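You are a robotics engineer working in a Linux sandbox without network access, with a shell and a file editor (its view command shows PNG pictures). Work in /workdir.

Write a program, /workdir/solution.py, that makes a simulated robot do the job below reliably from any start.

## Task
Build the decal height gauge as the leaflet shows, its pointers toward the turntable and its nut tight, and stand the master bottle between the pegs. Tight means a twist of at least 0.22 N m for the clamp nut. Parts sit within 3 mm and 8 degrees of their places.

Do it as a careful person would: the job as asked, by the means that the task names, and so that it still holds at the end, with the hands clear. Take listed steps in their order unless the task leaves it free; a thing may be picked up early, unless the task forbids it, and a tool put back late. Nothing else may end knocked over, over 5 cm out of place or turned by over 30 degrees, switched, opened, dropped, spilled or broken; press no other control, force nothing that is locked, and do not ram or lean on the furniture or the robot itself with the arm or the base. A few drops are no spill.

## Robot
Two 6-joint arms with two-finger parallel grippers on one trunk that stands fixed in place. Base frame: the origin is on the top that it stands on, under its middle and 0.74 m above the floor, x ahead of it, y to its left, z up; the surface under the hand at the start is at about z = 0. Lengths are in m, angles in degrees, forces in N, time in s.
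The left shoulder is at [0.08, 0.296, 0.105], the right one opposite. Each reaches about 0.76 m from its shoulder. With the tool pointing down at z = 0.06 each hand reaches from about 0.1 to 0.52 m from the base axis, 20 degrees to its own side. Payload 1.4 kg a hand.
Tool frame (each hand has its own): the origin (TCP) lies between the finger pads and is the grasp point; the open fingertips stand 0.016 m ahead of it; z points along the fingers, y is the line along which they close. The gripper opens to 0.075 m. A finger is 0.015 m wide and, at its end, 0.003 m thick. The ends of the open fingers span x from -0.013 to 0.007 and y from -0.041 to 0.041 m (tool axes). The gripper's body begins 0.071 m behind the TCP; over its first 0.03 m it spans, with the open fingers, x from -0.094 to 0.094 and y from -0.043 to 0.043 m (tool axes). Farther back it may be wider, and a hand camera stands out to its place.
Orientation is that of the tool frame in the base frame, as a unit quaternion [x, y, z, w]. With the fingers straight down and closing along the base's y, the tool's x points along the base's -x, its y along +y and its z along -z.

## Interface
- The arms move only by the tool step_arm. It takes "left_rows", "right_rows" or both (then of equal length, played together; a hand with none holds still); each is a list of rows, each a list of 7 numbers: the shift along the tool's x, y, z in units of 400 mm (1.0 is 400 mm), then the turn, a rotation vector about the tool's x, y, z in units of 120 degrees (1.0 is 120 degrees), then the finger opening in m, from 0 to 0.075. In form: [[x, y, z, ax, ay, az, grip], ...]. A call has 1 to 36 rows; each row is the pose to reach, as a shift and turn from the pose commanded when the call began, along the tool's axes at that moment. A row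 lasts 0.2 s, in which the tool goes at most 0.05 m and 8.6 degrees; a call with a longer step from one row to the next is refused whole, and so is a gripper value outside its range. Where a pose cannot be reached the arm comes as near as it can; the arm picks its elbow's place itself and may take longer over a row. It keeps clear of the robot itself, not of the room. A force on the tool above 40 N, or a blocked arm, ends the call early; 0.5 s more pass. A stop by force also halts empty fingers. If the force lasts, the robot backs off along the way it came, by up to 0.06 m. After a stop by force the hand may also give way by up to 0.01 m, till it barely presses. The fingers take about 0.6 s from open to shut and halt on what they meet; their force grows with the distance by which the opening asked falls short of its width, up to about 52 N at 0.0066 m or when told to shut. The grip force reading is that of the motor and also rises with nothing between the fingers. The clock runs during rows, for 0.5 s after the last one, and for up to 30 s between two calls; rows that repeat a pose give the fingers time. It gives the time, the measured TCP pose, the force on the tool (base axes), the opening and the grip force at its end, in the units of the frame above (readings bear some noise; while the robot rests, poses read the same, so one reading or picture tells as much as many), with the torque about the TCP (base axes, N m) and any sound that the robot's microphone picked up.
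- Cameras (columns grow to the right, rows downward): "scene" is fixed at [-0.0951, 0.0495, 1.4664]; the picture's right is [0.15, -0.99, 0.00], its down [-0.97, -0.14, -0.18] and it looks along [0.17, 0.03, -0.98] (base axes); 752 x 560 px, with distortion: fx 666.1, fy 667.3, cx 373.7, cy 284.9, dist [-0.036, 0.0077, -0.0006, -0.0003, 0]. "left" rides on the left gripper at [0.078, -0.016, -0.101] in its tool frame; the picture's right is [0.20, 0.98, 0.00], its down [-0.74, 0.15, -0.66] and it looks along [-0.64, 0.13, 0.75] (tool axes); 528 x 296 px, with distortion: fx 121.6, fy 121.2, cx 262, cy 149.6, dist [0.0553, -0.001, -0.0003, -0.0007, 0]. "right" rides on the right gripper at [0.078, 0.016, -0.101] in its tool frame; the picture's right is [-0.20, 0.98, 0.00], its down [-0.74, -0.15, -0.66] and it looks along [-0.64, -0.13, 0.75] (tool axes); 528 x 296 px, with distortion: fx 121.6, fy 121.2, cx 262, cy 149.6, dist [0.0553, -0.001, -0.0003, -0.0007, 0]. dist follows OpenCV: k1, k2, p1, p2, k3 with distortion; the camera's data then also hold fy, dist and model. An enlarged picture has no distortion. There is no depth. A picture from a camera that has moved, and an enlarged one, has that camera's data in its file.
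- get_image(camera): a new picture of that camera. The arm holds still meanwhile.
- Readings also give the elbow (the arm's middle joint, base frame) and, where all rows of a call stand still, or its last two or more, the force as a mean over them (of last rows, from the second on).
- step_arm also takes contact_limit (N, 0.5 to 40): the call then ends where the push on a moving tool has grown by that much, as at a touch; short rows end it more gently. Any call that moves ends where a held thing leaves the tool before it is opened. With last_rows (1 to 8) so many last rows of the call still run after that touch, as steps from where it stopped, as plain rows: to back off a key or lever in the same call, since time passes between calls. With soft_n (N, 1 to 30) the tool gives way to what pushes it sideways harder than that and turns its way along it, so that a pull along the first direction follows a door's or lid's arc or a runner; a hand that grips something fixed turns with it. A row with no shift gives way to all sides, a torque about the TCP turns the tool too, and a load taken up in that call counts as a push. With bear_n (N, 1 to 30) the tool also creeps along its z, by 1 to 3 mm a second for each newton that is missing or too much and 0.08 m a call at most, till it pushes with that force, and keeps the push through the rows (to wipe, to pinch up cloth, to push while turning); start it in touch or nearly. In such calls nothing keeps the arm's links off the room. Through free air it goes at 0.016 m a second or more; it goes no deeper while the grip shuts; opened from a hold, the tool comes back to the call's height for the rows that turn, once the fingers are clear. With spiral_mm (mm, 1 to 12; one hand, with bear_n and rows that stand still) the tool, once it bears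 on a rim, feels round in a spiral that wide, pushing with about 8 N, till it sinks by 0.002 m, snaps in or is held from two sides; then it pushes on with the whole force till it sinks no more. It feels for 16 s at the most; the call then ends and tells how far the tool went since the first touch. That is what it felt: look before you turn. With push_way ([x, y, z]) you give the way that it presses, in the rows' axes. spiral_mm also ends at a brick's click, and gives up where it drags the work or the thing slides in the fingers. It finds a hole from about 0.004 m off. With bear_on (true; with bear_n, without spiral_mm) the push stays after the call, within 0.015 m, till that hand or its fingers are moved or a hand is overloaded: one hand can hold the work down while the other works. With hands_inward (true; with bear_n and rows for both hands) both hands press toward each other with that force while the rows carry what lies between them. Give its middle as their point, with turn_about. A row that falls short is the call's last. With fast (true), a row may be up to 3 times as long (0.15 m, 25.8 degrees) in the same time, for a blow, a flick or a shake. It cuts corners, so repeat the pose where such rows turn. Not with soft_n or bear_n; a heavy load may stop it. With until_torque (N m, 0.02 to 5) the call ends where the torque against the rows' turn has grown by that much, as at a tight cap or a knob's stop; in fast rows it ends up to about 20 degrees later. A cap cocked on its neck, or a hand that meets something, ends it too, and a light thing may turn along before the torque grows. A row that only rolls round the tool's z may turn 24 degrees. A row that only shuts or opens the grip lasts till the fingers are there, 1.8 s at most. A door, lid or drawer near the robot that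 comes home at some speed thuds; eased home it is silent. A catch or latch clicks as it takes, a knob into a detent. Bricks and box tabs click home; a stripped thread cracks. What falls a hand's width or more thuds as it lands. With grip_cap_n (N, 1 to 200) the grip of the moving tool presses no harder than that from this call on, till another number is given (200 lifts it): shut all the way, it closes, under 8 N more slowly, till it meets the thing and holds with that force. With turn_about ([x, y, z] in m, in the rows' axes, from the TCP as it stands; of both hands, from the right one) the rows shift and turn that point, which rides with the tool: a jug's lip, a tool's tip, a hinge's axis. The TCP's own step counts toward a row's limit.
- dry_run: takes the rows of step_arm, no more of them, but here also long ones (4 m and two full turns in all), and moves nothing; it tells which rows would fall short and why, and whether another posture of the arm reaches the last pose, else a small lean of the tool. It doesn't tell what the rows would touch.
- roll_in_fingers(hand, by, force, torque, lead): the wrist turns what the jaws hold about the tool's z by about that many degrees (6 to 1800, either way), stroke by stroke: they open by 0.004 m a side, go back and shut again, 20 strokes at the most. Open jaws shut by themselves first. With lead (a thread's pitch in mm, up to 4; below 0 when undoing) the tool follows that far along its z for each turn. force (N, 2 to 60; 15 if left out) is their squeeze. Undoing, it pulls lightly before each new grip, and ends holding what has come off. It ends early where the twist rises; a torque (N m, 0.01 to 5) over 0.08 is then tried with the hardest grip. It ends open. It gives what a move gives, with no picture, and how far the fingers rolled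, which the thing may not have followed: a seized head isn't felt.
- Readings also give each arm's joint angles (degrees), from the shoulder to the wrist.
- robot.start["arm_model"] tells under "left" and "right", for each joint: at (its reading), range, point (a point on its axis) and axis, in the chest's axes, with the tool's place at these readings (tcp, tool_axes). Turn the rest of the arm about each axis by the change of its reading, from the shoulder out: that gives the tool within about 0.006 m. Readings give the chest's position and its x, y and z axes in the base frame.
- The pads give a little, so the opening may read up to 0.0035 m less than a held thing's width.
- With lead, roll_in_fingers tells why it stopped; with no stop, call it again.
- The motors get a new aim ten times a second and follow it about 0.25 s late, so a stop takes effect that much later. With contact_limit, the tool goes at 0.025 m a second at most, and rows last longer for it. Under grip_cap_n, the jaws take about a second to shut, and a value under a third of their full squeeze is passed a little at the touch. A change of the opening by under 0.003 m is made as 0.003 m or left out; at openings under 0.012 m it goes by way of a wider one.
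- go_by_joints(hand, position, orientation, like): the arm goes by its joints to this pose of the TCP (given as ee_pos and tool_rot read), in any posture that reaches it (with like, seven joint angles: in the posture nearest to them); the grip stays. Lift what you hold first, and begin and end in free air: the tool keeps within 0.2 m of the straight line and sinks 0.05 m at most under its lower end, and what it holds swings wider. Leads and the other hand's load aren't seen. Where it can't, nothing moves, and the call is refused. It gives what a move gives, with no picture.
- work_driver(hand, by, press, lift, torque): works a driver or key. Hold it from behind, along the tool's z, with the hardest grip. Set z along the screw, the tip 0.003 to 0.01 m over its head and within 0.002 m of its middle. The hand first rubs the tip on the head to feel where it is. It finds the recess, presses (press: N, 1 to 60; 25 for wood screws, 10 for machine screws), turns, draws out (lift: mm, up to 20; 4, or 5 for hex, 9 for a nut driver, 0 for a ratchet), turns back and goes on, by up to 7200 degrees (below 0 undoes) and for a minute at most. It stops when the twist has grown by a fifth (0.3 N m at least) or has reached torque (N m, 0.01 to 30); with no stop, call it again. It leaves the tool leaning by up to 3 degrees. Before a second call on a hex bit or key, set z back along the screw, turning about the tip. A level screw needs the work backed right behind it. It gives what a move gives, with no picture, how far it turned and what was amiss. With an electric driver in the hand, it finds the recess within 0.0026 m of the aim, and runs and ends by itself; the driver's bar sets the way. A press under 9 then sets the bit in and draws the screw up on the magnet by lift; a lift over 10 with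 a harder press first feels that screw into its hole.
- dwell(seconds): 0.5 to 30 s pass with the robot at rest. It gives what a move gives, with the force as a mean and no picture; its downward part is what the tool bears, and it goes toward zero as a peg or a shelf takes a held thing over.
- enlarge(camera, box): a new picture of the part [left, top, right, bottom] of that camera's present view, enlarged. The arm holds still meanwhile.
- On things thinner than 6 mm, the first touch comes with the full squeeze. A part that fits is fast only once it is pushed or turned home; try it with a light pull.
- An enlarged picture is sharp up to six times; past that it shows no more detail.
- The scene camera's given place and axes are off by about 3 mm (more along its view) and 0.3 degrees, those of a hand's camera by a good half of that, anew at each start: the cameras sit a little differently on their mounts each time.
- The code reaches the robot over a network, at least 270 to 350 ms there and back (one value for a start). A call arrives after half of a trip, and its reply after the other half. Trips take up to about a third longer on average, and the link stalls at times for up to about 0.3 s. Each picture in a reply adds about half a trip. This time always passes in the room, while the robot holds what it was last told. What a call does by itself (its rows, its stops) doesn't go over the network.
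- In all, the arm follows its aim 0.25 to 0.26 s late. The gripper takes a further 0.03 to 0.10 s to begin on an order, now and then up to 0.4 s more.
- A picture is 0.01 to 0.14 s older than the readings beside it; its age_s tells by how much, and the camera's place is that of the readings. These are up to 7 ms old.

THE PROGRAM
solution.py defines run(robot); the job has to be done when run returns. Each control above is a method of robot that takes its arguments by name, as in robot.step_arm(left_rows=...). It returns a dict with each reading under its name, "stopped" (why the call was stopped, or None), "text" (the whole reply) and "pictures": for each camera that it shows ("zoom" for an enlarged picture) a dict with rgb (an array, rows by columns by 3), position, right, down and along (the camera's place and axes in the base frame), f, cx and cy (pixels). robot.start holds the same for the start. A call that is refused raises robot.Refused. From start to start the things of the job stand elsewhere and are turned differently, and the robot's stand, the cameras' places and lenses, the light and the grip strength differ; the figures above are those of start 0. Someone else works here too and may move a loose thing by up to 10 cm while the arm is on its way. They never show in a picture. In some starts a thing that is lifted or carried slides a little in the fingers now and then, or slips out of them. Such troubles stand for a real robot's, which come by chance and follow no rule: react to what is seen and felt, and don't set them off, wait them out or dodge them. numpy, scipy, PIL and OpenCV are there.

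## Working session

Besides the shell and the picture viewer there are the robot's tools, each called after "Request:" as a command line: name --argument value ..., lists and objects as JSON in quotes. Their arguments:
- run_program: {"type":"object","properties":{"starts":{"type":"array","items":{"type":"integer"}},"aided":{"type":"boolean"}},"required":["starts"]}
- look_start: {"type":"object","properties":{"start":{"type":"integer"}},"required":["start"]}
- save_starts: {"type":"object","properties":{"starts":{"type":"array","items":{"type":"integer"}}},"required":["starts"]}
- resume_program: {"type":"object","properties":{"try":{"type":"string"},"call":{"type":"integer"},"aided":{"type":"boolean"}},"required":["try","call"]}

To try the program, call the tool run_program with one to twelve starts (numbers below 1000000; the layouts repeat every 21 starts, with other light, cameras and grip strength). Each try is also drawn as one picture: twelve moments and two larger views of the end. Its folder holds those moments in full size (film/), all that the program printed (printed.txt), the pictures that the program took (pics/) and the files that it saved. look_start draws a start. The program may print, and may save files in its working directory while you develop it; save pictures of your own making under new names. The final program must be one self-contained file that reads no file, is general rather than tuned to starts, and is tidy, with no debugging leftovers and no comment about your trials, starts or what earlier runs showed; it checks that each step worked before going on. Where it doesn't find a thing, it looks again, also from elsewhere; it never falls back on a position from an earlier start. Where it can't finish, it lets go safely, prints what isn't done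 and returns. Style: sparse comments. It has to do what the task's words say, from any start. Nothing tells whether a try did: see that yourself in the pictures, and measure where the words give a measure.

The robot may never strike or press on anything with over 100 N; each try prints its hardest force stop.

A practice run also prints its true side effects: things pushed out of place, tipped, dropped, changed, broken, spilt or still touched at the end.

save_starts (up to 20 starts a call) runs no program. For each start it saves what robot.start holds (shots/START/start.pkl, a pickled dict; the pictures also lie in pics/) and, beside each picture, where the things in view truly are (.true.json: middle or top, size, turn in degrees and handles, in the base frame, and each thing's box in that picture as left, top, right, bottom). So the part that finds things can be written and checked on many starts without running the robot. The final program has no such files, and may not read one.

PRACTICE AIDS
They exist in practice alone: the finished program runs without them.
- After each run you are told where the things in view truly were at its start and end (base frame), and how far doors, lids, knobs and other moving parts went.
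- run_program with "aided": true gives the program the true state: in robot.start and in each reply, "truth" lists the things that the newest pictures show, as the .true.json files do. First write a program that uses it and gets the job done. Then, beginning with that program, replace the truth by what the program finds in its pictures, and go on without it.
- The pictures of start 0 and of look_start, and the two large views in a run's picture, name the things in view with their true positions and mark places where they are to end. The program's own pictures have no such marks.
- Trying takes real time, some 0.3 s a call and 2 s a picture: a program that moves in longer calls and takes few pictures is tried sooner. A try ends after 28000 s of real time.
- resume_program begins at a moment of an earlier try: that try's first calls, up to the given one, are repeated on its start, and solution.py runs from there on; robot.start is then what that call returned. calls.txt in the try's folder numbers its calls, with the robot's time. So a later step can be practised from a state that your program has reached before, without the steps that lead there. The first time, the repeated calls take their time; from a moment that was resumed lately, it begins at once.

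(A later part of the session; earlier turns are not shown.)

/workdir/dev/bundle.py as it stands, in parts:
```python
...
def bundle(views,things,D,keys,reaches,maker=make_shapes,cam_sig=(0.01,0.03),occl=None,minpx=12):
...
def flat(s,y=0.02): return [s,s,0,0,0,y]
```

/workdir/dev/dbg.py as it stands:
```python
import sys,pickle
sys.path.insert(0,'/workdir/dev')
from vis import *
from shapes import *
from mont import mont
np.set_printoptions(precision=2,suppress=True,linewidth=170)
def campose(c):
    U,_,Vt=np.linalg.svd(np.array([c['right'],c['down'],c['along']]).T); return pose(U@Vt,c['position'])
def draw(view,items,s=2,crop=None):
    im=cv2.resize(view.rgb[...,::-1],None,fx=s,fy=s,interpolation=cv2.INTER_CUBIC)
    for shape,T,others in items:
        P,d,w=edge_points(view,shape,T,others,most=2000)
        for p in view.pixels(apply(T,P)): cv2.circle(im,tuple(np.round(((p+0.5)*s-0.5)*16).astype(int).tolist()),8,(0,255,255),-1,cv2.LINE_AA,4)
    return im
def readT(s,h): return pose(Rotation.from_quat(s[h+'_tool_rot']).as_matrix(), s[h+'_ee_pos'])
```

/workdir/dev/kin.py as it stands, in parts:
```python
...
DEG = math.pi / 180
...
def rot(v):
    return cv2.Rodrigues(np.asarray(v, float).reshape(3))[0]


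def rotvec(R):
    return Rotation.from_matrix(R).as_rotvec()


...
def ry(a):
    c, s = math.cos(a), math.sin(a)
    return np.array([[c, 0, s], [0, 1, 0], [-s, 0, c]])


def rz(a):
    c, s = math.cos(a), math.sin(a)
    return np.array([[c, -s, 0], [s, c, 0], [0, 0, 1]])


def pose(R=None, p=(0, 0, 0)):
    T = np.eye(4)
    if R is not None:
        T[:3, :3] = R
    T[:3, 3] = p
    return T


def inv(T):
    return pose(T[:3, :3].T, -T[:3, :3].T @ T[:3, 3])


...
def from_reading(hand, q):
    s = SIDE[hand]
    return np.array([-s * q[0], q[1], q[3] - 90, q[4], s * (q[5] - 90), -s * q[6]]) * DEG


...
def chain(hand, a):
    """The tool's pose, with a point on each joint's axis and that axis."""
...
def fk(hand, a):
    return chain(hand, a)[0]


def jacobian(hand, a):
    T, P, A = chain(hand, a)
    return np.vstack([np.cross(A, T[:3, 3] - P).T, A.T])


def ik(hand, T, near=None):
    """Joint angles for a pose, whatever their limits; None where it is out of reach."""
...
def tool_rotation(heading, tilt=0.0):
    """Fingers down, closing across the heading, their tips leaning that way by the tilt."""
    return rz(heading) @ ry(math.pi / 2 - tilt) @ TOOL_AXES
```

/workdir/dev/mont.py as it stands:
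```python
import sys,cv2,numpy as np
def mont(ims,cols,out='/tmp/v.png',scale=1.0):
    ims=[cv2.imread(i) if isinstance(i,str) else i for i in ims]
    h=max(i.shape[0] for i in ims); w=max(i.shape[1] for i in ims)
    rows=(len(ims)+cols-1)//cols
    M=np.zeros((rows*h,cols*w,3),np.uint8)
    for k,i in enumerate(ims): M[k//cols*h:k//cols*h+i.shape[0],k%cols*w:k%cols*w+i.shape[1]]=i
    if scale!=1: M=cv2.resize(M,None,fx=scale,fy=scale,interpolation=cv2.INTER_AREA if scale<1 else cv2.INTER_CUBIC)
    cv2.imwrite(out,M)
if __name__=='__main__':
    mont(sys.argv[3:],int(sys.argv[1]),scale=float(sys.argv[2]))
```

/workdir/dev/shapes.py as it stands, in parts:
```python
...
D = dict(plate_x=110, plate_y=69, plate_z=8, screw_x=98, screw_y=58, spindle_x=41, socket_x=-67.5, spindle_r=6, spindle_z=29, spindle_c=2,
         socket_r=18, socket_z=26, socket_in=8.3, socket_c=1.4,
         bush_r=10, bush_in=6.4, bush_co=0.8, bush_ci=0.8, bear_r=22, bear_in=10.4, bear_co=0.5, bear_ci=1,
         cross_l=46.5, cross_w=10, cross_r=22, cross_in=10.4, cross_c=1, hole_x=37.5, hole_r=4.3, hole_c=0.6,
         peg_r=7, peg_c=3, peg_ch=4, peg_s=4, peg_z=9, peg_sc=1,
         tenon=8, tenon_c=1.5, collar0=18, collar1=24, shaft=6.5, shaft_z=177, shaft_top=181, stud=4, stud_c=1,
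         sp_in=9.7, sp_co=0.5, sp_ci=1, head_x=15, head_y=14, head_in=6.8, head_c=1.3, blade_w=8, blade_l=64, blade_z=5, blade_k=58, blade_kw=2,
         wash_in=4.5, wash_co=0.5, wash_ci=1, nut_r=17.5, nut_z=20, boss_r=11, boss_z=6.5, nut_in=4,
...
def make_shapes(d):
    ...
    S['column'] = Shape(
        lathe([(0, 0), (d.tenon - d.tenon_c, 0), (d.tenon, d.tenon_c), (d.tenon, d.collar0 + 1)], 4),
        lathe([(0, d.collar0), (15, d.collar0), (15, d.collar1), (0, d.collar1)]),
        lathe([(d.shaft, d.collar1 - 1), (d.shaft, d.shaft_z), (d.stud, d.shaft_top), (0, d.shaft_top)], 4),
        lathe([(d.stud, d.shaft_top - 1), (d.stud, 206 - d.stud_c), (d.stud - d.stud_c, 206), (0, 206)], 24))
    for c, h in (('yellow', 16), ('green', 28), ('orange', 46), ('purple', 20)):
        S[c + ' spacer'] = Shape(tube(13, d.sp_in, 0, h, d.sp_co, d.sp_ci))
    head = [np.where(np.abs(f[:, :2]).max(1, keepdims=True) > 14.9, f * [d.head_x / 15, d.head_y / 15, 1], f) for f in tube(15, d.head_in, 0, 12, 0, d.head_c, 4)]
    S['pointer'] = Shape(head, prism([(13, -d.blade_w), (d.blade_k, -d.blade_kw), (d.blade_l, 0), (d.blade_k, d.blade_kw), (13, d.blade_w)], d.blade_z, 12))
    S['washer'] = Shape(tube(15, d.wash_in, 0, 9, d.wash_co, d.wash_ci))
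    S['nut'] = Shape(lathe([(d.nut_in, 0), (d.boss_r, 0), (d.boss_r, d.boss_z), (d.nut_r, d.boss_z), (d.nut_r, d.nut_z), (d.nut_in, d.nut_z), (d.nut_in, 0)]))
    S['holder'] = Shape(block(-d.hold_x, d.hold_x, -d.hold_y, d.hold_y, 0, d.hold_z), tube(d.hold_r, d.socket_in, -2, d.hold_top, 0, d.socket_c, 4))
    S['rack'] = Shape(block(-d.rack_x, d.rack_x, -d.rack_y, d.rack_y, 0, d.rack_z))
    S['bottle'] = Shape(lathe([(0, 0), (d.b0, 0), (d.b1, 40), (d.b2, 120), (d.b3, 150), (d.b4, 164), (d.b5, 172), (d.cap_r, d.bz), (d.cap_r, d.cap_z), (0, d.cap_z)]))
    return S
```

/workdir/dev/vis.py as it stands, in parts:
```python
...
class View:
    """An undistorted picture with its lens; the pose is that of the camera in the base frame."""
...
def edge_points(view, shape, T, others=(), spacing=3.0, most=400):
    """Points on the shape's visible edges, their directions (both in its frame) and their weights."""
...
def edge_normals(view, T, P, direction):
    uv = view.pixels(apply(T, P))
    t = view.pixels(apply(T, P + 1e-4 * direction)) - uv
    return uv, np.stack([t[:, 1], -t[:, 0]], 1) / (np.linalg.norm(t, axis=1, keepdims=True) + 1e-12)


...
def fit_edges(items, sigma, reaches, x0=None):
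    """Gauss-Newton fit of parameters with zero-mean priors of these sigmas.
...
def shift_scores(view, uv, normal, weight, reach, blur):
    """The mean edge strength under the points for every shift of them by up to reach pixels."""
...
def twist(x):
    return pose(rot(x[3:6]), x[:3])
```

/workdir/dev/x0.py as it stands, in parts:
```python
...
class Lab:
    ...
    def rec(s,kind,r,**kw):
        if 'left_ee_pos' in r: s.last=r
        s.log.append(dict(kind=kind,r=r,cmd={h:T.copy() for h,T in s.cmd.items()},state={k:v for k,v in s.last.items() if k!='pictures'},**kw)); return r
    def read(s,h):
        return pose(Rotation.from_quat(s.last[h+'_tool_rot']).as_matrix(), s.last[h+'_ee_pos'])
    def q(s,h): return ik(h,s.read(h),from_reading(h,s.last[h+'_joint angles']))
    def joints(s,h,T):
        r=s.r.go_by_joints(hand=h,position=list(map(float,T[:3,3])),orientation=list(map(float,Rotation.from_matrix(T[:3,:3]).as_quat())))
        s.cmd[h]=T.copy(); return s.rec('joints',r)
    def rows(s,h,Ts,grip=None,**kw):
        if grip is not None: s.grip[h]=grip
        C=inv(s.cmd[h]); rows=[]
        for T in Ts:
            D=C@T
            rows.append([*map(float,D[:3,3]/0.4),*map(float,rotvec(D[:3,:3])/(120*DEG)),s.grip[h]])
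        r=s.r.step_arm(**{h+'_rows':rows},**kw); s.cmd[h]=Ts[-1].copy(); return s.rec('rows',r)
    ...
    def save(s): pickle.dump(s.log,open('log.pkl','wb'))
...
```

View /tmp/v.png

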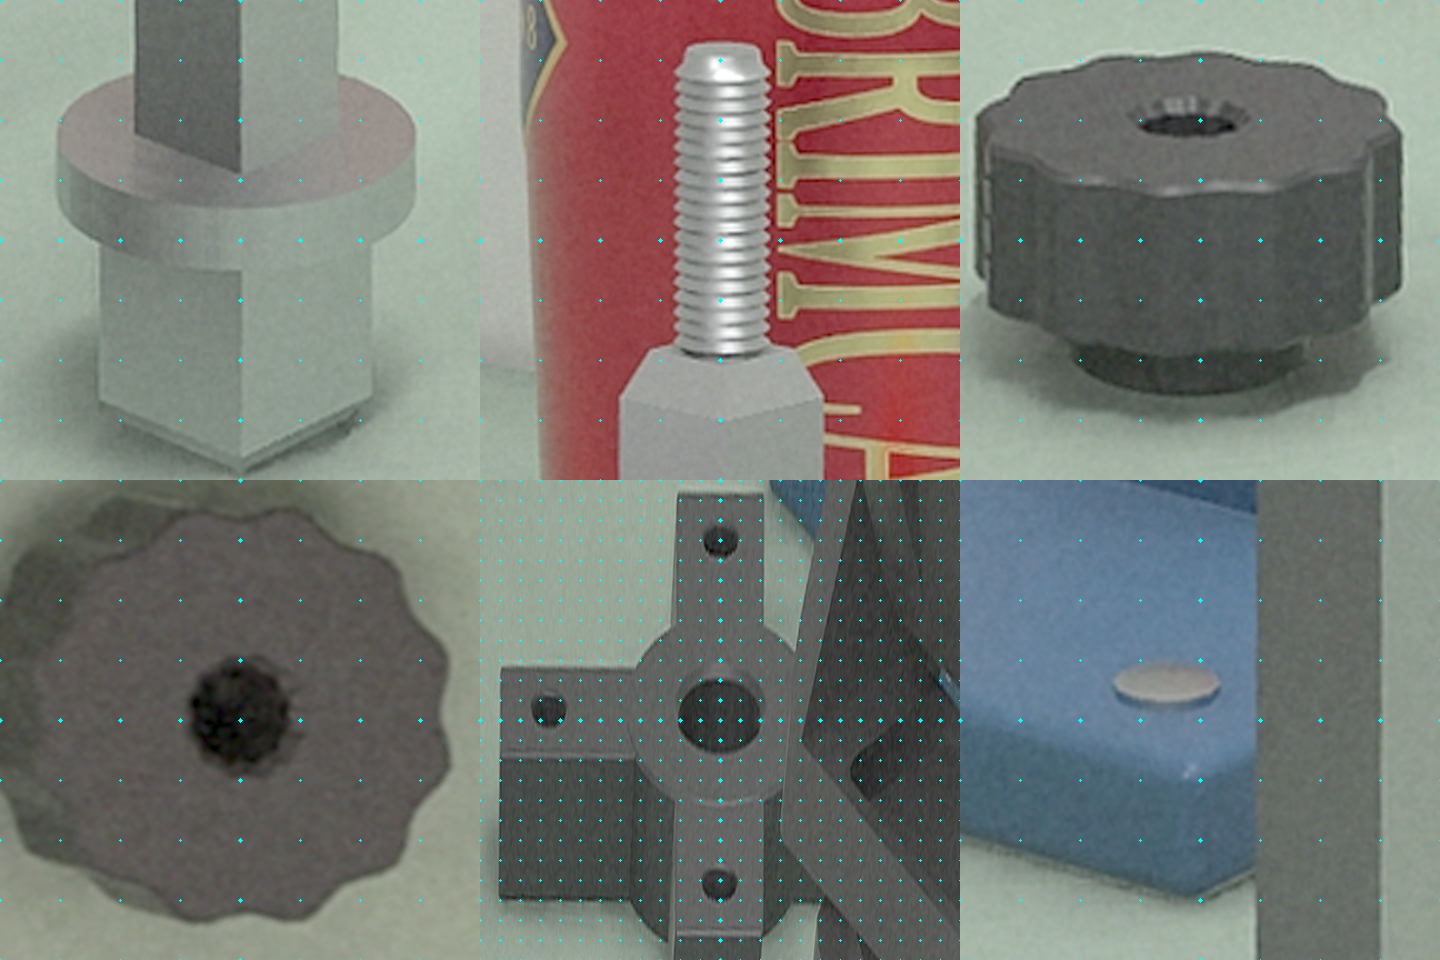

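```bash
cd /workdir; python3 - <<'EOF'
s=open('dev/shapes.py').read()
import re
def setd(**kw):
    global s
    for k,v in kw.items():
        s,n=re.subn(r'\b'+k+r'=[-\d.]+',f'{k}={v}',s,count=1); assert n,k
setd(plate_y=70,plate_z=10,screw_x=99.5,screw_y=59.3,spindle_x=40,socket_x=-68.5,spindle_z=32,socket_z=31,cross_l=55,cross_w=11,hole_x=43,shaft=6,head_x=14.5,head_y=14.5,head_in=6.4,blade_l=63.5,tenon_c=1.2,stud_c=1.2)
open('dev/shapes.py','w').write(s)
EOF
cat > /tmp/a.py <<'EOF'
import sys; sys.path.insert(0,'dev')
from bundle import *
def load(run,idx):
    log=pickle.load(open(f'runs/{run}/log.pkl','rb'))
    es=[e['r']['pictures']['zoom'] for e in log if e['kind']=='img' and 'zoom' in e['r']['pictures']]
    return [View(es[i],campose(es[i])) for i in idx]
def P(n,x,y,yaw=0,z=0,s=0.001):
    if n=='pointer': yaw+=180; x-=.0245*math.cos(yaw*DEG); y-=.0245*math.sin(yaw*DEG)
    return [n,pose(rz(yaw*DEG),[x,y,z]),flat(s)]
S=make_shapes(D)
def coarse(v,things,r=25):
    C=inv(v.pose); U=[];N=[];W=[]
    for n,T,_ in things:
        p,d,w=edge_points(v,S[n],C@T)
        if len(p): u,nn=edge_normals(v,C@T,p,d); U.append(u);N.append(nn);W.append(w)
    sc=shift_scores(v,np.vstack(U),np.vstack(N),np.concatenate(W),r,1.5); j,i=np.unravel_index(sc.argmax(),sc.shape)
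    v.pose=v.pose@pose(rot([(j-r)/v.f,-(i-r)/v.f,0]))
A=[P('plate',.295,.228,90,s=.003),P('holder',.42,.078,90,s=.003),P('column',.38,.124,-106),P('pointer',.293,.058,164),P('pointer',.345,-.008,169),P('pointer',.45,-.093,179),P('bush',.196,.597),P('cross',.099,.588,-172+45),P('rack',.38,.5355,90),P('peg',.38,.558,z=.003),P('peg',.38,.468,z=.003),P('bearing',.592,.352),P('orange spacer',.208,.024),P('green spacer',.139,.2),P('washer',.047,.152),P('nut',.448,-.017,s=.005)]
B=[P('plate',.295,-.169,90,s=.003),P('holder',.42,-.32,90,s=.003),P('column',.12,-.375,174),P('pointer',.249,-.413,-164),P('pointer',.325,-.345,-180),P('pointer',.35,-.497,-167),P('cross',.152,-.125,-175+45),P('rack',.38,.1355,90),P('peg',.38,.203,z=.003),P('bearing',.297,.197),P('orange spacer',.311,-.298),P('nut',.41,-.417,s=.005)]
va=load('005_start9',[0,1,2,3,4,5,6,7,8,9]); vb=load('005_start11',range(10))
for v in va: coarse(v,A); v.only=set(range(len(A)))
for v in vb: coarse(v,B); v.only=set(range(len(A),len(A)+len(B)))
pickle.dump((va,vb,A,B),open('/tmp/sc.pkl','wb'))
bundle(va,A,D,[],[12,8,5,3],cam_sig=(0.002,0.002))
for v in vb: v.only=None
bundle(vb,B,D,[],[12,8,5,3],cam_sig=(0.002,0.002))
for v in va+vb: v.cache={}
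pickle.dump((va,vb,A,B),open('/tmp/sc.pkl','wb'))
f=lambda v,T: draw(v,[(S[n],inv(v.pose)@t,()) for n,t,_ in T],1)
mont([f(va[0],A),f(vb[4],B),f(vb[7],B),f(vb[3],B)],2)
EOF
time python3 /tmp/a.py
```

```text
plate:0.67 holder:0.80 column:0.77 pointer:0.59 pointer:0.63 pointer:0.57 bush:0.69 cross:0.26 rack:0.77 peg:0.63 peg:0.69 bearing:0.54 orange spacer:0.57 green spacer:0.47 washer:0.45 nut:0.12

plate:0.36 holder:0.76 column:0.84 pointer:0.57 pointer:0.54 pointer:0.58 cross:0.38 rack:0.17 peg:0.53 bearing:0.65 orange spacer:0.77 nut:0.57
real	0m6.625s
user	0m4.767s
sys	0m2.198s
```

View /tmp/v.png

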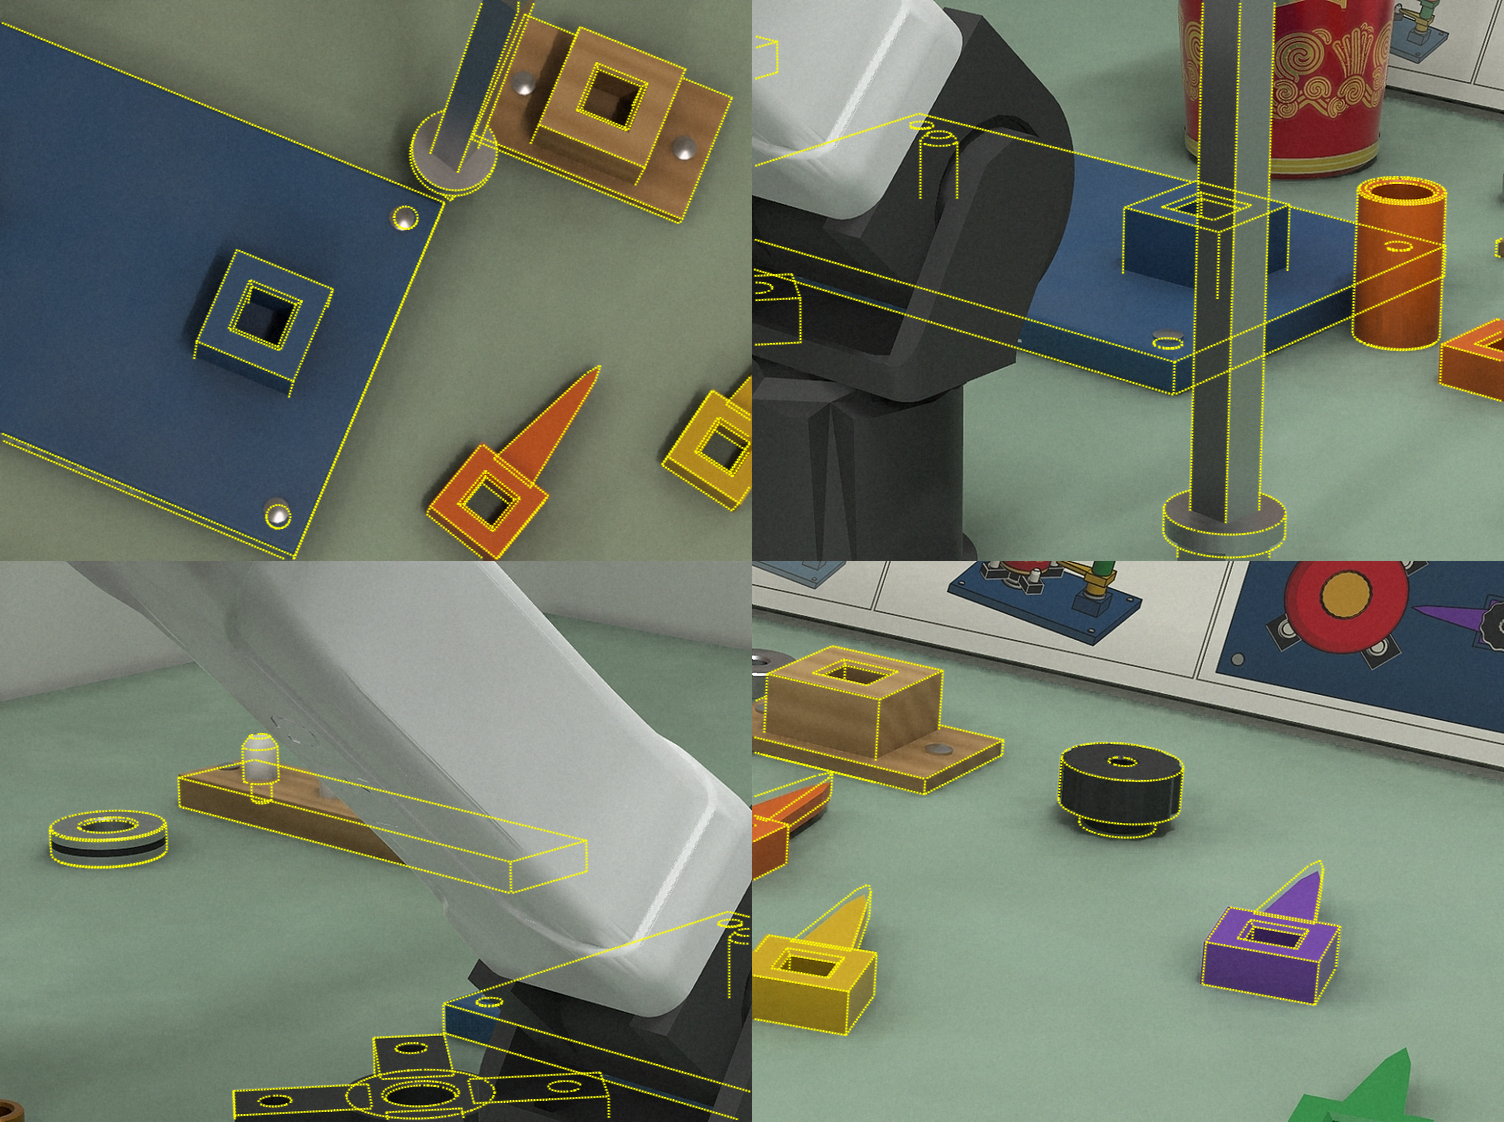

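```bash
cd /workdir; cat >> dev/dbg.py <<'EOF'
def setd(**kw):
    import re
    s=open('/workdir/dev/shapes.py').read()
    for k,v in kw.items():
        s,n=re.subn(r'\b'+k+r'=[-\d.]+',f'{k}={round(float(v),2)}',s,count=1); assert n,k
        D[k]=v
    open('/workdir/dev/shapes.py','w').write(s)
EOF
sed -i 's/d.blade_z, 12))/d.blade_z, d.blade_t))/; s/blade_z=5,/blade_z=3, blade_t=9,/; s/prism(\[(13, -d.blade_w)/prism([(14, -d.blade_w)/; s/(13, d.blade_w)/(14, d.blade_w)/' dev/shapes.py
cat > /tmp/a.py <<'EOF'
import sys; sys.path.insert(0,'dev')
from bundle import *
va,vb,A,B=pickle.load(open('/tmp/sc.pkl','rb'))
for v in va: v.only=set(range(len(A)))
for v in vb: v.only=set(range(len(A),len(A)+len(B)))
# keep the two worlds apart
for v in vb: v.pose[1,3]-=5
for t in B: t[1][1,3]-=5
keys='plate_x plate_y plate_z screw_x screw_y spindle_x socket_x spindle_z spindle_r spindle_c socket_r socket_z socket_in socket_c hold_x hold_y hold_z hold_r hold_top rack_x rack_y rack_z head_x head_y head_in head_c blade_l blade_w blade_z blade_t blade_k blade_kw bush_r bush_in bear_r bear_in cross_l cross_w cross_r cross_in hole_x hole_r peg_r peg_c peg_ch tenon collar0 collar1 shaft shaft_z shaft_top stud sp_in wash_in nut_r nut_z boss_r boss_z nut_in'.split()
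bundle(va+vb,A+B,D,keys,[5,4,3,3,2,2],cam_sig=(0.002,0.002))
EOF
time python3 /tmp/a.py
```

```text
plate_x=110.02(0.06) plate_y=70.07(0.04) plate_z=9.95(0.04) screw_x=98.35(0.09) screw_y=58.07(0.08) spindle_x=40.29(0.09) socket_x=-68.06(0.06) spindle_z=31.95(0.19) spindle_r=5.87(0.06) spindle_c=1.91(0.17) socket_r=18.03(0.02) socket_z=31.01(0.04) socket_in=8.53(0.03) socket_c=1.48(0.04) hold_x=39.93(0.03) hold_y=24.85(0.03) hold_z=5.13(0.03) hold_r=20.05(0.02) hold_top=25.70(0.03) rack_x=94.80(0.12) rack_y=19.89(0.03) rack_z=13.64(0.05) head_x=14.97(0.02) head_y=14.99(0.01) head_in=6.34(0.02) head_c=1.53(0.02) blade_l=64.13(0.15) blade_w=8.27(0.03) blade_z=2.76(0.07) blade_t=8.72(0.04) blade_k=54.21(0.28) blade_kw=2.99(0.05) bush_r=9.99(0.04) bush_in=6.45(0.07) bear_r=21.89(0.04) bear_in=10.58(0.05) cross_l=54.69(0.06) cross_w=10.89(0.02) cross_r=23.26(0.07) cross_in=10.26(0.07) hole_x=42.51(0.10) hole_r=3.82(0.07) peg_r=7.06(0.05) peg_c=2.46(0.10) peg_ch=4.38(0.28) tenon=8.02(0.02) collar0=18.74(0.07) collar1=23.80(0.06) shaft=6.02(0.01) shaft_z=177.18(0.10) shaft_top=181.08(0.06) stud=3.96(0.01) sp_in=9.06(0.02) wash_in=4.59(0.06) nut_r=17.73(0.03) nut_z=20.67(0.11) boss_r=11.79(0.24) boss_z=7.76(0.12) nut_in=3.59(0.12)
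plate:0.75 holder:0.86 column:0.78 pointer:0.88 pointer:0.91 pointer:0.79 bush:0.71 cross:0.28 rack:0.78 peg:0.78 peg:0.80 bearing:0.59 orange spacer:0.85 green spacer:0.75 washer:0.49 nut:0.13 plate:0.37 holder:0.86 column:0.86 pointer:0.84 pointer:0.87 pointer:0.84 cross:0.47 rack:0.29 peg:0.65 bearing:0.72 orange spacer:0.88 nut:0.77
real	1m29.013s
user	1m27.464s
sys	0m0.862s
```

```bash
cd /workdir; cat > /tmp/a.py <<'EOF'
import sys; sys.path.insert(0,'dev')
from bundle import *
setd(plate_x=110,plate_y=70,plate_z=10,screw_x=98,screw_y=58,spindle_x=40,socket_x=-68,spindle_z=32,socket_z=31,socket_in=8.4,socket_c=1.5,hold_top=26,rack_z=14,head_x=15,head_y=15,head_in=6.35,head_c=1.5,blade_l=64,blade_w=8.2,blade_z=3,blade_t=9,blade_k=54,blade_kw=3,cross_r=23,hole_x=43,peg_z=11,peg_c=2.5,peg_ch=4.4,collar0=19,sp_in=9.05,nut_r=17.6,nut_z=21,boss_r=12,boss_z=8)
out={}
S=make_shapes(D)
for run in ['006_start0','006_start21']:
    things=[['plate',pose(rz(math.pi/2),[0.295,0.180,0]),flat(0.0001,0.0001)],['bearing',pose(None,[.291,.355,0]),flat(.0003)],['green spacer',pose(None,[.415,.219,0]),flat(.0003)],['yellow spacer',pose(None,[.14,.136,0]),flat(.0003)],['pointer',pose(rz(12*DEG),[.26,.021,0]),flat(.002)],['column',pose(rz(-75*DEG),[.446,.103,0]),flat(.0003)],['holder',pose(rz(math.pi/2),[.42,.03,0]),flat(.005)],['cross',pose(rz(34*DEG),[.193,.535,0]),flat(.0003)],['rack',pose(rz(math.pi/2),[.38,.4855,0]),flat(.001)]]
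    log=pickle.load(open(f'runs/{run}/log.pkl','rb'))
    es=[e for e in log if e['kind']=='img' and 'zoom' in e['r']['pictures']]
    views=[View(e['r']['pictures']['zoom'],campose(e['r']['pictures']['zoom'])) for e in es]
    nom=[v.pose.copy() for v in views]
    for v in views: v.pose=pose(rot(np.array([.6,-1.7,-.3])*DEG)@v.pose[:3,:3],v.pose[:3,3]+[-.006,-.001,0])
    bundle(views,things,D,[],[20,14,14,10,7,5,4,3,3,2,2],minpx=5)
    sc=[fit_edges([(v,S['plate'],lambda x,v=v:inv(v.pose)@things[0][1],())],[1e-6],[2])[2][0][0] for v in views]
    print(np.array(sc))
    out[run]=[(e['state'],e['cmd'],n,v.pose,s) for e,n,v,s in zip(es,nom,views,sc)]
pickle.dump(out,open('/workdir/dev/true.pkl','wb'))
EOF
python3 /tmp/a.py; cat > /tmp/b.py <<'EOF'
import sys; sys.path.insert(0,'dev')
from dbg import *
from scipy.optimize import least_squares
out=pickle.load(open('dev/true.pkl','rb'))
h='left'
for run,L in out.items():
    Q=np.array([ik(h,readT(s,h)) for s,*_ in L]); M=[inv(readT(s,h))@n for s,c,n,t,sc in L]
    dq=[]
    for q,m,(s,c,n,t,sc) in zip(Q,M,L):
        dq.append(ik(h,t@inv(m))-q)
    dq=np.array(dq)/DEG
    print(run); print('mean',dq.mean(0),'std',dq.std(0))
    if run.endswith('t0'):
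        for i in range(0,20): print(Q[i]/DEG//1,dq[i],np.sign(Q[i]-Q[i-1]).astype(int),round(L[i][4],2))
EOF
python3 /tmp/b.py
```

```text
plate:0.78 bearing:0.60 green spacer:0.75 yellow spacer:0.62 pointer:0.76 column:0.58 holder:0.74 cross:0.74 rack:0.66
[0.71 0.85 0.83 0.69 0.85 0.86 0.64 0.86 0.91 0.5  0.79 0.85 0.82 0.78 0.84 0.89 0.7  0.74 0.58 0.76 0.77 0.88 0.86 0.78 0.85 0.86 0.9  0.86 0.71 0.85 0.87 0.75 0.77
 0.76 0.77 0.72]

plate:0.74 bearing:0.65 green spacer:0.69 yellow spacer:0.50 pointer:0.77 column:0.55 holder:0.70 cross:0.72 rack:0.61
[0.76 0.84 0.78 0.61 0.81 0.84 0.55 0.81 0.87 0.57 0.81 0.57 0.76 0.84 0.87 0.75 0.77 0.58 0.65 0.62 0.86 0.82 0.81 0.83 0.84 0.87 0.84 0.7  0.84 0.84 0.7  0.62 0.63
 0.75 0.71 0.53]
006_start0
mean [-1.6  -1.59  1.36 -1.01  1.5  -1.05] std [0.7  0.48 0.36 0.39 0.51 0.72]
[-8. -3. 13. 77. -1. -1.] [-0.78 -1.82  1.45 -1.    0.65  0.1 ] [ 1  1 -1  1 -1  1] 0.71
[-14.  -3.  14.  71.   8. -53.] [-1.57 -1.57  1.31 -0.94  1.06 -1.1 ] [-1  1  1 -1  1 -1] 0.85
[-34.  -2.  12.  71.  -5.  36.] [-1.17 -1.71  1.71 -1.48  1.83 -0.82] [-1  1 -1  1 -1  1] 0.83
[ -5.  -9.  25.  64. -32.  71.] [-0.58 -1.2   1.02 -0.96  1.35 -0.13] [ 1 -1  1 -1 -1  1] 0.69
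[-35.  -4.   5.  80.  19. -71.] [-2.14 -0.63  0.57 -0.38  1.28 -1.82] [-1  1 -1  1  1 -1] 0.85
[-30.  16. -13.  83.   0.  -7.] [-1.69 -1.62  1.98 -1.61  1.66 -1.08] [ 1  1 -1  1 -1  1] 0.86
[  3. -14.  15.  74. -26.  59.] [-1.2  -1.54  0.84 -0.73  1.78 -0.86] [ 1 -1  1 -1 -1  1] 0.64
[-10. -11.   7.  82. -27.  69.] [-0.19 -2.18  1.91 -1.49  1.25  0.15] [-1  1 -1  1 -1  1] 0.86
[ -4.  -4.  20.  67.   4. -45.] [-1.37 -1.96  1.59 -1.08  0.72 -0.63] [ 1  1  1 -1  1 -1] 0.91
[-46.  -7.  10.  78.  26. -70.] [-3.   -0.15  1.3  -0.74  2.42 -2.84] [-1 -1 -1  1  1 -1] 0.5
[-23. -18.   7.  80.  -2.   5.] [-1.91 -1.97  1.37 -0.75  1.77 -0.99] [ 1 -1 -1  1 -1  1] 0.79
[-20. -10.   6.  74. -22.  45.] [-1.16 -2.18  1.97 -1.47  1.71 -0.4 ] [ 1  1 -1 -1 -1  1] 0.85
[-31.   1.   8.  76. -10.  76.] [-1.07 -1.53  1.46 -1.57  1.73 -0.74] [-1  1  1  1  1  1] 0.82
[-33. -14.  15.  64.  -3.   5.] [-1.83 -1.78  1.55 -0.99  2.04 -0.99] [-1 -1  1 -1  1 -1] 0.78
[-26. -14.   6.  72.  15. -32.] [-2.45 -1.5   1.19 -0.43  1.79 -1.43] [ 1  1 -1  1  1 -1] 0.84
[-15. -11.  27.  72.   8. -93.] [-2.29 -1.47  1.03 -1.03  1.17 -1.7 ] [ 1  1  1  1 -1 -1] 0.89
[-42.  -9.  24.  69.  22. -77.] [-2.44 -0.47  0.67 -0.4   1.53 -2.32] [-1  1 -1 -1  1  1] 0.7
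[-28. -16.  24.  70.  11. -45.] [-2.54 -1.31  1.   -0.54  1.62 -1.88] [ 1 -1 -1  1 -1  1] 0.74
[ -6. -10.   7.  78.  -9.  33.] [-3.35 -2.23  1.49 -1.    2.98 -2.94] [ 1  1 -1  1 -1  1] 0.58
[-35.  -4.  20.  62.  -5.  22.] [-1.46 -1.69  1.62 -1.32  1.66 -0.77] [-1  1  1 -1  1 -1] 0.76
006_start21
mean [-1.38 -2.21  1.17 -0.14  1.55 -0.81] std [1.15 0.7  0.6  0.68 0.44 1.13]
```

```bash
cd /workdir; cat > /tmp/b.py <<'EOF'
import sys; sys.path.insert(0,'dev')
from dbg import *
from scipy.optimize import least_squares
out=pickle.load(open('dev/true.pkl','rb'))
h='left'
def grav(a):
    T,P,A=chain(h,a)
    ms=[(1.47,(P[1]+P[2])/2,2),(1.0,(P[2]+P[3])/2,3),(0.47,(P[3]+P[4])/2,4),(0.4,P[4]+0.02*A[5],5),(0.6,P[4]+0.08*A[5]+0.01*T[:3,0],6)]
    return np.array([sum(np.cross(c-P[j],[0,0,-9.81*m])@A[j] for m,c,k in ms if k>j) for j in range(6)])
def full(a,g):
    T,P,A=chain(h,a)
    D=np.eye(4)
    for j in range(6):
        x=g[6*j:6*j+6]; R=rz(a[0]) if j else np.eye(3)
        if j==2: R=R@ry(a[1])
        if j==3: R=R@ry(a[1]+a[2])
        if j>=4: R=R@ry(a[1]+a[2]+a[3])
        if j==5: R=R@rz(a[4])
        F=pose(R,P[j]); D=D@F@twist(x)@inv(F)
    return D@T
for run,L in out.items():
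    Q=np.array([ik(h,readT(s,h)) for s,*_ in L]); M=inv(readT(L[0][0],h))@L[0][2]
    Cq=np.array([ik(h,c[h]) for s,c,*_ in L])
    G=np.array([grav(q) for q in Q]); Sg=np.sign(Cq-Q); good=[i for i in range(len(L)) if L[i][4]>0.72]
    print(run,len(good),G.mean(0),G.std(0))
    for name in ['off','off+cam','off+cam+grav','off+cam+back','off+cam+scale','off+cam+grav+back','off+cam+geo','off+cam+grav+back+geo','off+cam+grav+back+scale']:
        sig=np.concatenate([np.full(6,2*DEG),[.002]*3+[.003]*3 if 'cam' in name else [1e-9]*6,np.full(6,0.01 if 'grav' in name else 1e-9),np.full(6,0.01 if 'back' in name else 1e-9),np.tile([.002]*3+[.01]*3,6) if 'geo' in name else [1e-9]*36,np.full(6,0.02 if 'scale' in name else 1e-9)])
        act=sig>1e-8
        def res(y):
            x=np.zeros(len(sig)); x[act]=y*sig[act]; r=[]
            for i in good:
                a=Q[i]+x[:6]+x[12:18]*G[i]+x[18:24]*Sg[i]+x[60:]*Q[i]
                T=full(a,x[24:60]) if 'geo' in name else fk(h,a)
                Tt=L[i][3]@inv(M@twist(x[6:12]))
                r+=[(Tt[:3,3]-T[:3,3])/0.0005,rotvec(Tt[:3,:3]@T[:3,:3].T)/(0.2*DEG)]
            return np.concatenate(r+[y])
        f=least_squares(res,np.zeros(act.sum()),loss='soft_l1',f_scale=1.5,max_nfev=12); r=f.fun[:6*len(good)].reshape(-1,6)
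        x=np.zeros(len(sig)); x[act]=f.x*sig[act]
        print(name,'rms mm',r[:,:3].std(0)*0.5,'deg',r[:,3:].std(0)*0.2)
        if name in('off+cam+grav+back','off+cam+grav+back+scale'): print('  off',x[:6]/DEG,'cam',x[6:9]*1000,x[9:12]/DEG,'\n  grav',x[12:18]/DEG,'back',x[18:24]/DEG,'scale%',x[60:]*100)
EOF
python3 /tmp/b.py
```

```text
006_start0 29 [0.   4.   5.   0.21 0.01 0.  ] [0.   1.07 0.12 0.16 0.1  0.  ]
off rms mm [1.26 2.27 0.89] deg [0.3  0.35 0.36]
off+cam rms mm [0.71 1.11 0.88] deg [0.28 0.16 0.36]
off+cam+grav rms mm [0.58 1.12 0.42] deg [0.29 0.18 0.36]
off+cam+back rms mm [0.7  1.06 0.73] deg [0.3  0.16 0.2 ]
off+cam+scale rms mm [0.56 1.   0.47] deg [0.3  0.2  0.37]
off+cam+grav+back rms mm [0.53 1.06 0.43] deg [0.32 0.15 0.19]
  off [-1.14 -2.15  1.27 -1.84  1.18 -0.34] cam [-0.85 -0.04 -3.21] [0.06 0.23 0.21] 
  grav [ 0.    0.15  0.08  0.45  0.77 -0.01] back [-0.11 -0.02 -0.01  0.06  0.04  0.28] scale% [0. 0. 0. 0. 0. 0.]
off+cam+geo rms mm [0.4  0.76 0.18] deg [0.12 0.12 0.34]
off+cam+grav+back+geo rms mm [0.41 0.6  0.18] deg [0.13 0.11 0.15]
off+cam+grav+back+scale rms mm [0.52 0.89 0.42] deg [0.31 0.16 0.21]
  off [-0.89 -2.38  0.75 -2.32  1.18 -0.31] cam [-0.83 -0.63 -2.92] [0.06 0.22 0.2 ] 
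  grav [-0.    0.21  0.13  0.39 -0.15 -0.  ] back [-0.12 -0.02 -0.02  0.02  0.07  0.35] scale% [ 1.04 -0.57  0.38  0.89 -0.69 -0.22]
006_start21 23 [0.  4.  5.  0.2 0.  0. ] [0.   1.07 0.12 0.16 0.1  0.  ]
off rms mm [3.36 4.32 1.17] deg [0.34 0.29 0.37]
off+cam rms mm [0.79 0.88 0.89] deg [0.34 0.16 0.35]
off+cam+grav rms mm [0.66 0.92 0.45] deg [0.35 0.16 0.35]
off+cam+back rms mm [0.72 0.92 0.75] deg [0.35 0.12 0.27]
off+cam+scale rms mm [0.68 0.73 0.48] deg [0.35 0.16 0.37]
off+cam+grav+back rms mm [0.59 0.99 0.45] deg [0.36 0.14 0.27]
  off [-1.1  -1.95  1.2  -1.82  1.21 -0.2 ] cam [ 2.47  0.68 -8.19] [-0.16  0.36  0.16] 
  grav [ 0.    0.13  0.08  0.31  0.23 -0.  ] back [-0.07  0.01 -0.02  0.04  0.06  0.21] scale% [0. 0. 0. 0. 0. 0.]
off+cam+geo rms mm [0.46 0.59 0.28] deg [0.12 0.13 0.35]
off+cam+grav+back+geo rms mm [0.4  0.58 0.27] deg [0.12 0.12 0.24]
off+cam+grav+back+scale rms mm [0.6  0.78 0.44] deg [0.34 0.13 0.31]
  off [-0.86 -2.05  0.66 -2.43  1.21 -0.18] cam [ 2.52  0.15 -7.85] [-0.13  0.36  0.16] 
  grav [ 0.    0.16  0.15  0.3  -0.13  0.  ] back [-0.11  0.01 -0.03  0.01  0.03  0.19] scale% [ 1.2  -0.12  0.43  1.03  0.16  0.01]
```

```bash
cd /workdir; python3 - <<'EOF'
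s=open('/tmp/b.py').read()
s=s.replace("for name in ['off','off+cam','off+cam+grav','off+cam+back','off+cam+scale','off+cam+grav+back','off+cam+geo','off+cam+grav+back+geo','off+cam+grav+back+scale']:","for name,js in [('off+cam+grav+back+geo',j) for j in ([0],[1],[2],[3],[4],[5],[0,5],[0,4,5],range(6))]:")
s=s.replace("        act=sig>1e-8","        for j in range(6):\n            if j not in js: sig[24+6*j:30+6*j]=1e-9\n        act=sig>1e-8")
s=s.replace("print(name,'rms","print(js,round(f.cost,1),'rms")
s+="""
        if len(js) in (2,6): print((x[24:60].reshape(6,6)*([1000]*3+[1/DEG]*3))[list(js)]); print('  off',x[:6]/DEG,'cam',x[6:9]*1000,x[9:12]/DEG,'\\n  grav',x[12:18]/DEG,'back',x[18:24]/DEG)
"""
open('/tmp/b2.py','w').write(s)
EOF
python3 /tmp/b2.py
```

```text
006_start0 29 [0.   4.   5.   0.21 0.01 0.  ] [0.   1.07 0.12 0.16 0.1  0.  ]
[0] 54.7 rms mm [0.44 0.66 0.27] deg [0.12 0.12 0.18]
[1] 98.7 rms mm [0.49 1.03 0.39] deg [0.28 0.12 0.19]
[2] 106.9 rms mm [0.58 1.04 0.43] deg [0.28 0.14 0.19]
[3] 107.0 rms mm [0.57 1.07 0.44] deg [0.28 0.14 0.18]
[4] 101.3 rms mm [0.49 1.01 0.43] deg [0.27 0.14 0.2 ]
[5] 108.7 rms mm [0.53 1.06 0.47] deg [0.31 0.13 0.18]
[0, 5] 53.5 rms mm [0.44 0.67 0.24] deg [0.12 0.12 0.16]
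[[-4.31 -1.4  -1.92 -0.1  -1.3  -0.02]
 [-0.55  0.33  0.39  0.03 -0.3   0.06]]
  off [-0.25  0.35  0.31 -1.01  0.76  0.36] cam [-0.95 -1.39 -2.4 ] [0.01 0.05 0.07] 
  grav [-0.    0.05  0.01  0.25  0.71 -0.01] back [-0.14 -0.02 -0.01  0.01  0.04  0.31]
[0, 4, 5] 52.5 rms mm [0.42 0.65 0.22] deg [0.13 0.12 0.16]
range(0, 6) 48.7 rms mm [0.41 0.6  0.18] deg [0.13 0.11 0.15]
[[-4.41 -1.16 -0.85 -0.03 -1.23 -0.04]
 [-0.47 -0.26 -0.79 -0.01  0.02 -0.03]
 [ 0.01 -0.26 -0.   -0.28  0.02  0.39]
 [ 1.06 -0.26  0.03  0.2  -0.06  0.25]
 [ 1.16 -0.27 -0.08  0.34 -0.07  0.06]
 [-0.72  0.62 -0.08  0.03 -0.32  0.06]]
  off [-0.44  0.28  0.24 -0.72  0.7   0.36] cam [-0.99 -1.14 -2.51] [0.02 0.05 0.07] 
  grav [ 0.    0.04 -0.01  0.28  0.53 -0.01] back [-0.14 -0.01 -0.02 -0.    0.03  0.32]
006_start21 23 [0.  4.  5.  0.2 0.  0. ] [0.   1.07 0.12 0.16 0.1  0.  ]
[0] 52.1 rms mm [0.41 0.6  0.29] deg [0.12 0.12 0.24]
[1] 93.0 rms mm [0.54 1.03 0.44] deg [0.3  0.12 0.25]
[2] 98.7 rms mm [0.58 1.02 0.45] deg [0.3  0.15 0.27]
[3] 99.5 rms mm [0.58 1.05 0.47] deg [0.3  0.13 0.27]
[4] 96.4 rms mm [0.57 0.99 0.47] deg [0.29 0.13 0.27]
[5] 100.8 rms mm [0.59 0.99 0.47] deg [0.33 0.12 0.27]
[0, 5] 52.8 rms mm [0.41 0.62 0.29] deg [0.12 0.12 0.24]
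[[-4.87 -1.74 -2.37 -0.13 -1.21 -0.02]
 [-1.27  0.14  0.33  0.04 -0.01  0.07]]
  off [-0.18  0.49 -0.25 -1.15  0.86  0.47] cam [ 2.59 -0.97 -6.61] [-0.18  0.1   0.05] 
  grav [-0.    0.04  0.09  0.12  0.28 -0.  ] back [-0.14  0.01 -0.    0.02  0.02  0.24]
[0, 4, 5] 51.6 rms mm [0.41 0.59 0.29] deg [0.12 0.12 0.24]
range(0, 6) 50.5 rms mm [0.4  0.58 0.27] deg [0.12 0.12 0.24]
[[-4.86 -1.68 -1.33 -0.03 -1.22 -0.02]
 [-0.11  0.03 -1.26 -0.11  0.03 -0.02]
 [ 0.1   0.03  0.55 -0.07 -0.01  0.05]
 [ 0.75  0.03 -0.01  0.   -0.07 -0.04]
 [-0.04  0.03 -0.03 -0.19 -0.08  0.07]
 [-1.14  0.31 -0.03  0.04 -0.02  0.07]]
  off [-0.29  0.4  -0.07 -0.92  0.92  0.53] cam [ 2.6  -1.22 -6.32] [-0.16  0.1   0.04] 
  grav [-0.    0.04  0.05  0.1   0.18 -0.  ] back [-0.13  0.01 -0.    0.01  0.03  0.24]
```

```bash
cd /workdir; df -h . | tail -1
cat >> dev/kin.py <<'EOF'


def joints_of(hand, reading):
    """Joint angles that best agree with all that a reading tells of the arm."""
    a = from_reading(hand, reading[hand + '_joint angles'])
    T, P, A = chain(hand, a)
    J = jacobian(hand, a)
    elbow = np.cross(A, P[2] - P).T * [1, 1, 0, 0, 0, 0]
    turn = rotvec(Rotation.from_quat(reading[hand + '_tool_rot']).as_matrix() @ T[:3, :3].T)
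    M = np.vstack([J[:3] / 1e-4, J[3:] / 1e-3, elbow / 1.5e-4, np.eye(6) / 8e-4])
    r = np.concatenate([(reading[hand + '_ee_pos'] - T[:3, 3]) / 1e-4, turn / 1e-3,
                        (reading[hand + '_elbow'] - P[2]) / 1.5e-4, np.zeros(6)])
    return a + np.linalg.lstsq(M, r, rcond=None)[0]
EOF
sed -i "s/return ik(h,s.read(h),from_reading(h,s.last\[h+'_joint angles'\]))/return joints_of(h,s.last)/" dev/x0.py
cat > dev/e4.py <<'EOF'
def run(robot):
    np.set_printoptions(precision=2,suppress=True,linewidth=150)
    L=Lab(robot); h='left'; rng=np.random.default_rng(1)
    L.joints(h,pose(tool_rotation(-0.3,0.3),[0.33,0.24,0.12]))
    a0=ik(h,L.cmd[h]); one=np.array([1,1,-1,1,1,1.])
    def go(ds,tag,**kw):
        r=L.rows(h,[fk(h,a0+np.asarray(d)*DEG) for d in ds],**kw)
        print(tag,np.asarray(ds[-1])[0].round(2),'q',(L.q(h)-a0)/DEG*one,'lag',(ds[-1]-(L.q(h)-a0)/DEG)*one,np.array(r[h+'_force']))
    go([one*-3],'pre'); go([one*-1.5,one*0],'pre')
    for i in range(4): go([one*0],'rep')
    for i in range(1,15): go([one*0.08*i],'st')
    for k in range(3):
        go([one*-3],'pre'); go([one*(-3+3*i/8) for i in range(1,9)],'ramp')
    for k in range(3):
        go([one*-3],'pre'); go([one*0],'jump')
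    db=np.array([.3,.7,.9,.8,.75,1.0])
    for k in range(4):
        go([one*-3*(-1)**k],'pre'); go([db*one*s for s in (0,2,-2,1.8,-1.6,1.5,-1.4,1.3,-1.2,1.1,-1,0)],'dith')
    for k in range(3):
        go([one*-3*(-1)**k],'pre'); go([db*one*s for s in (0,1.6,1.6,-1.3,-1.3,1.1,1.1,-1,-1,0)],'dith2')
    go([one*-3],'pre'); go([one*0],'jump')
    for i in range(2):
        r=L.rec('d',robot.dwell(seconds=4)); print('dwell',(L.q(h)-a0)/DEG*one)
    L.save()
EOF
cat dev/kin.py dev/x0.py dev/e4.py > solution.py
```

```text
/dev/vda        252G  1.6G   80G   2% /
```

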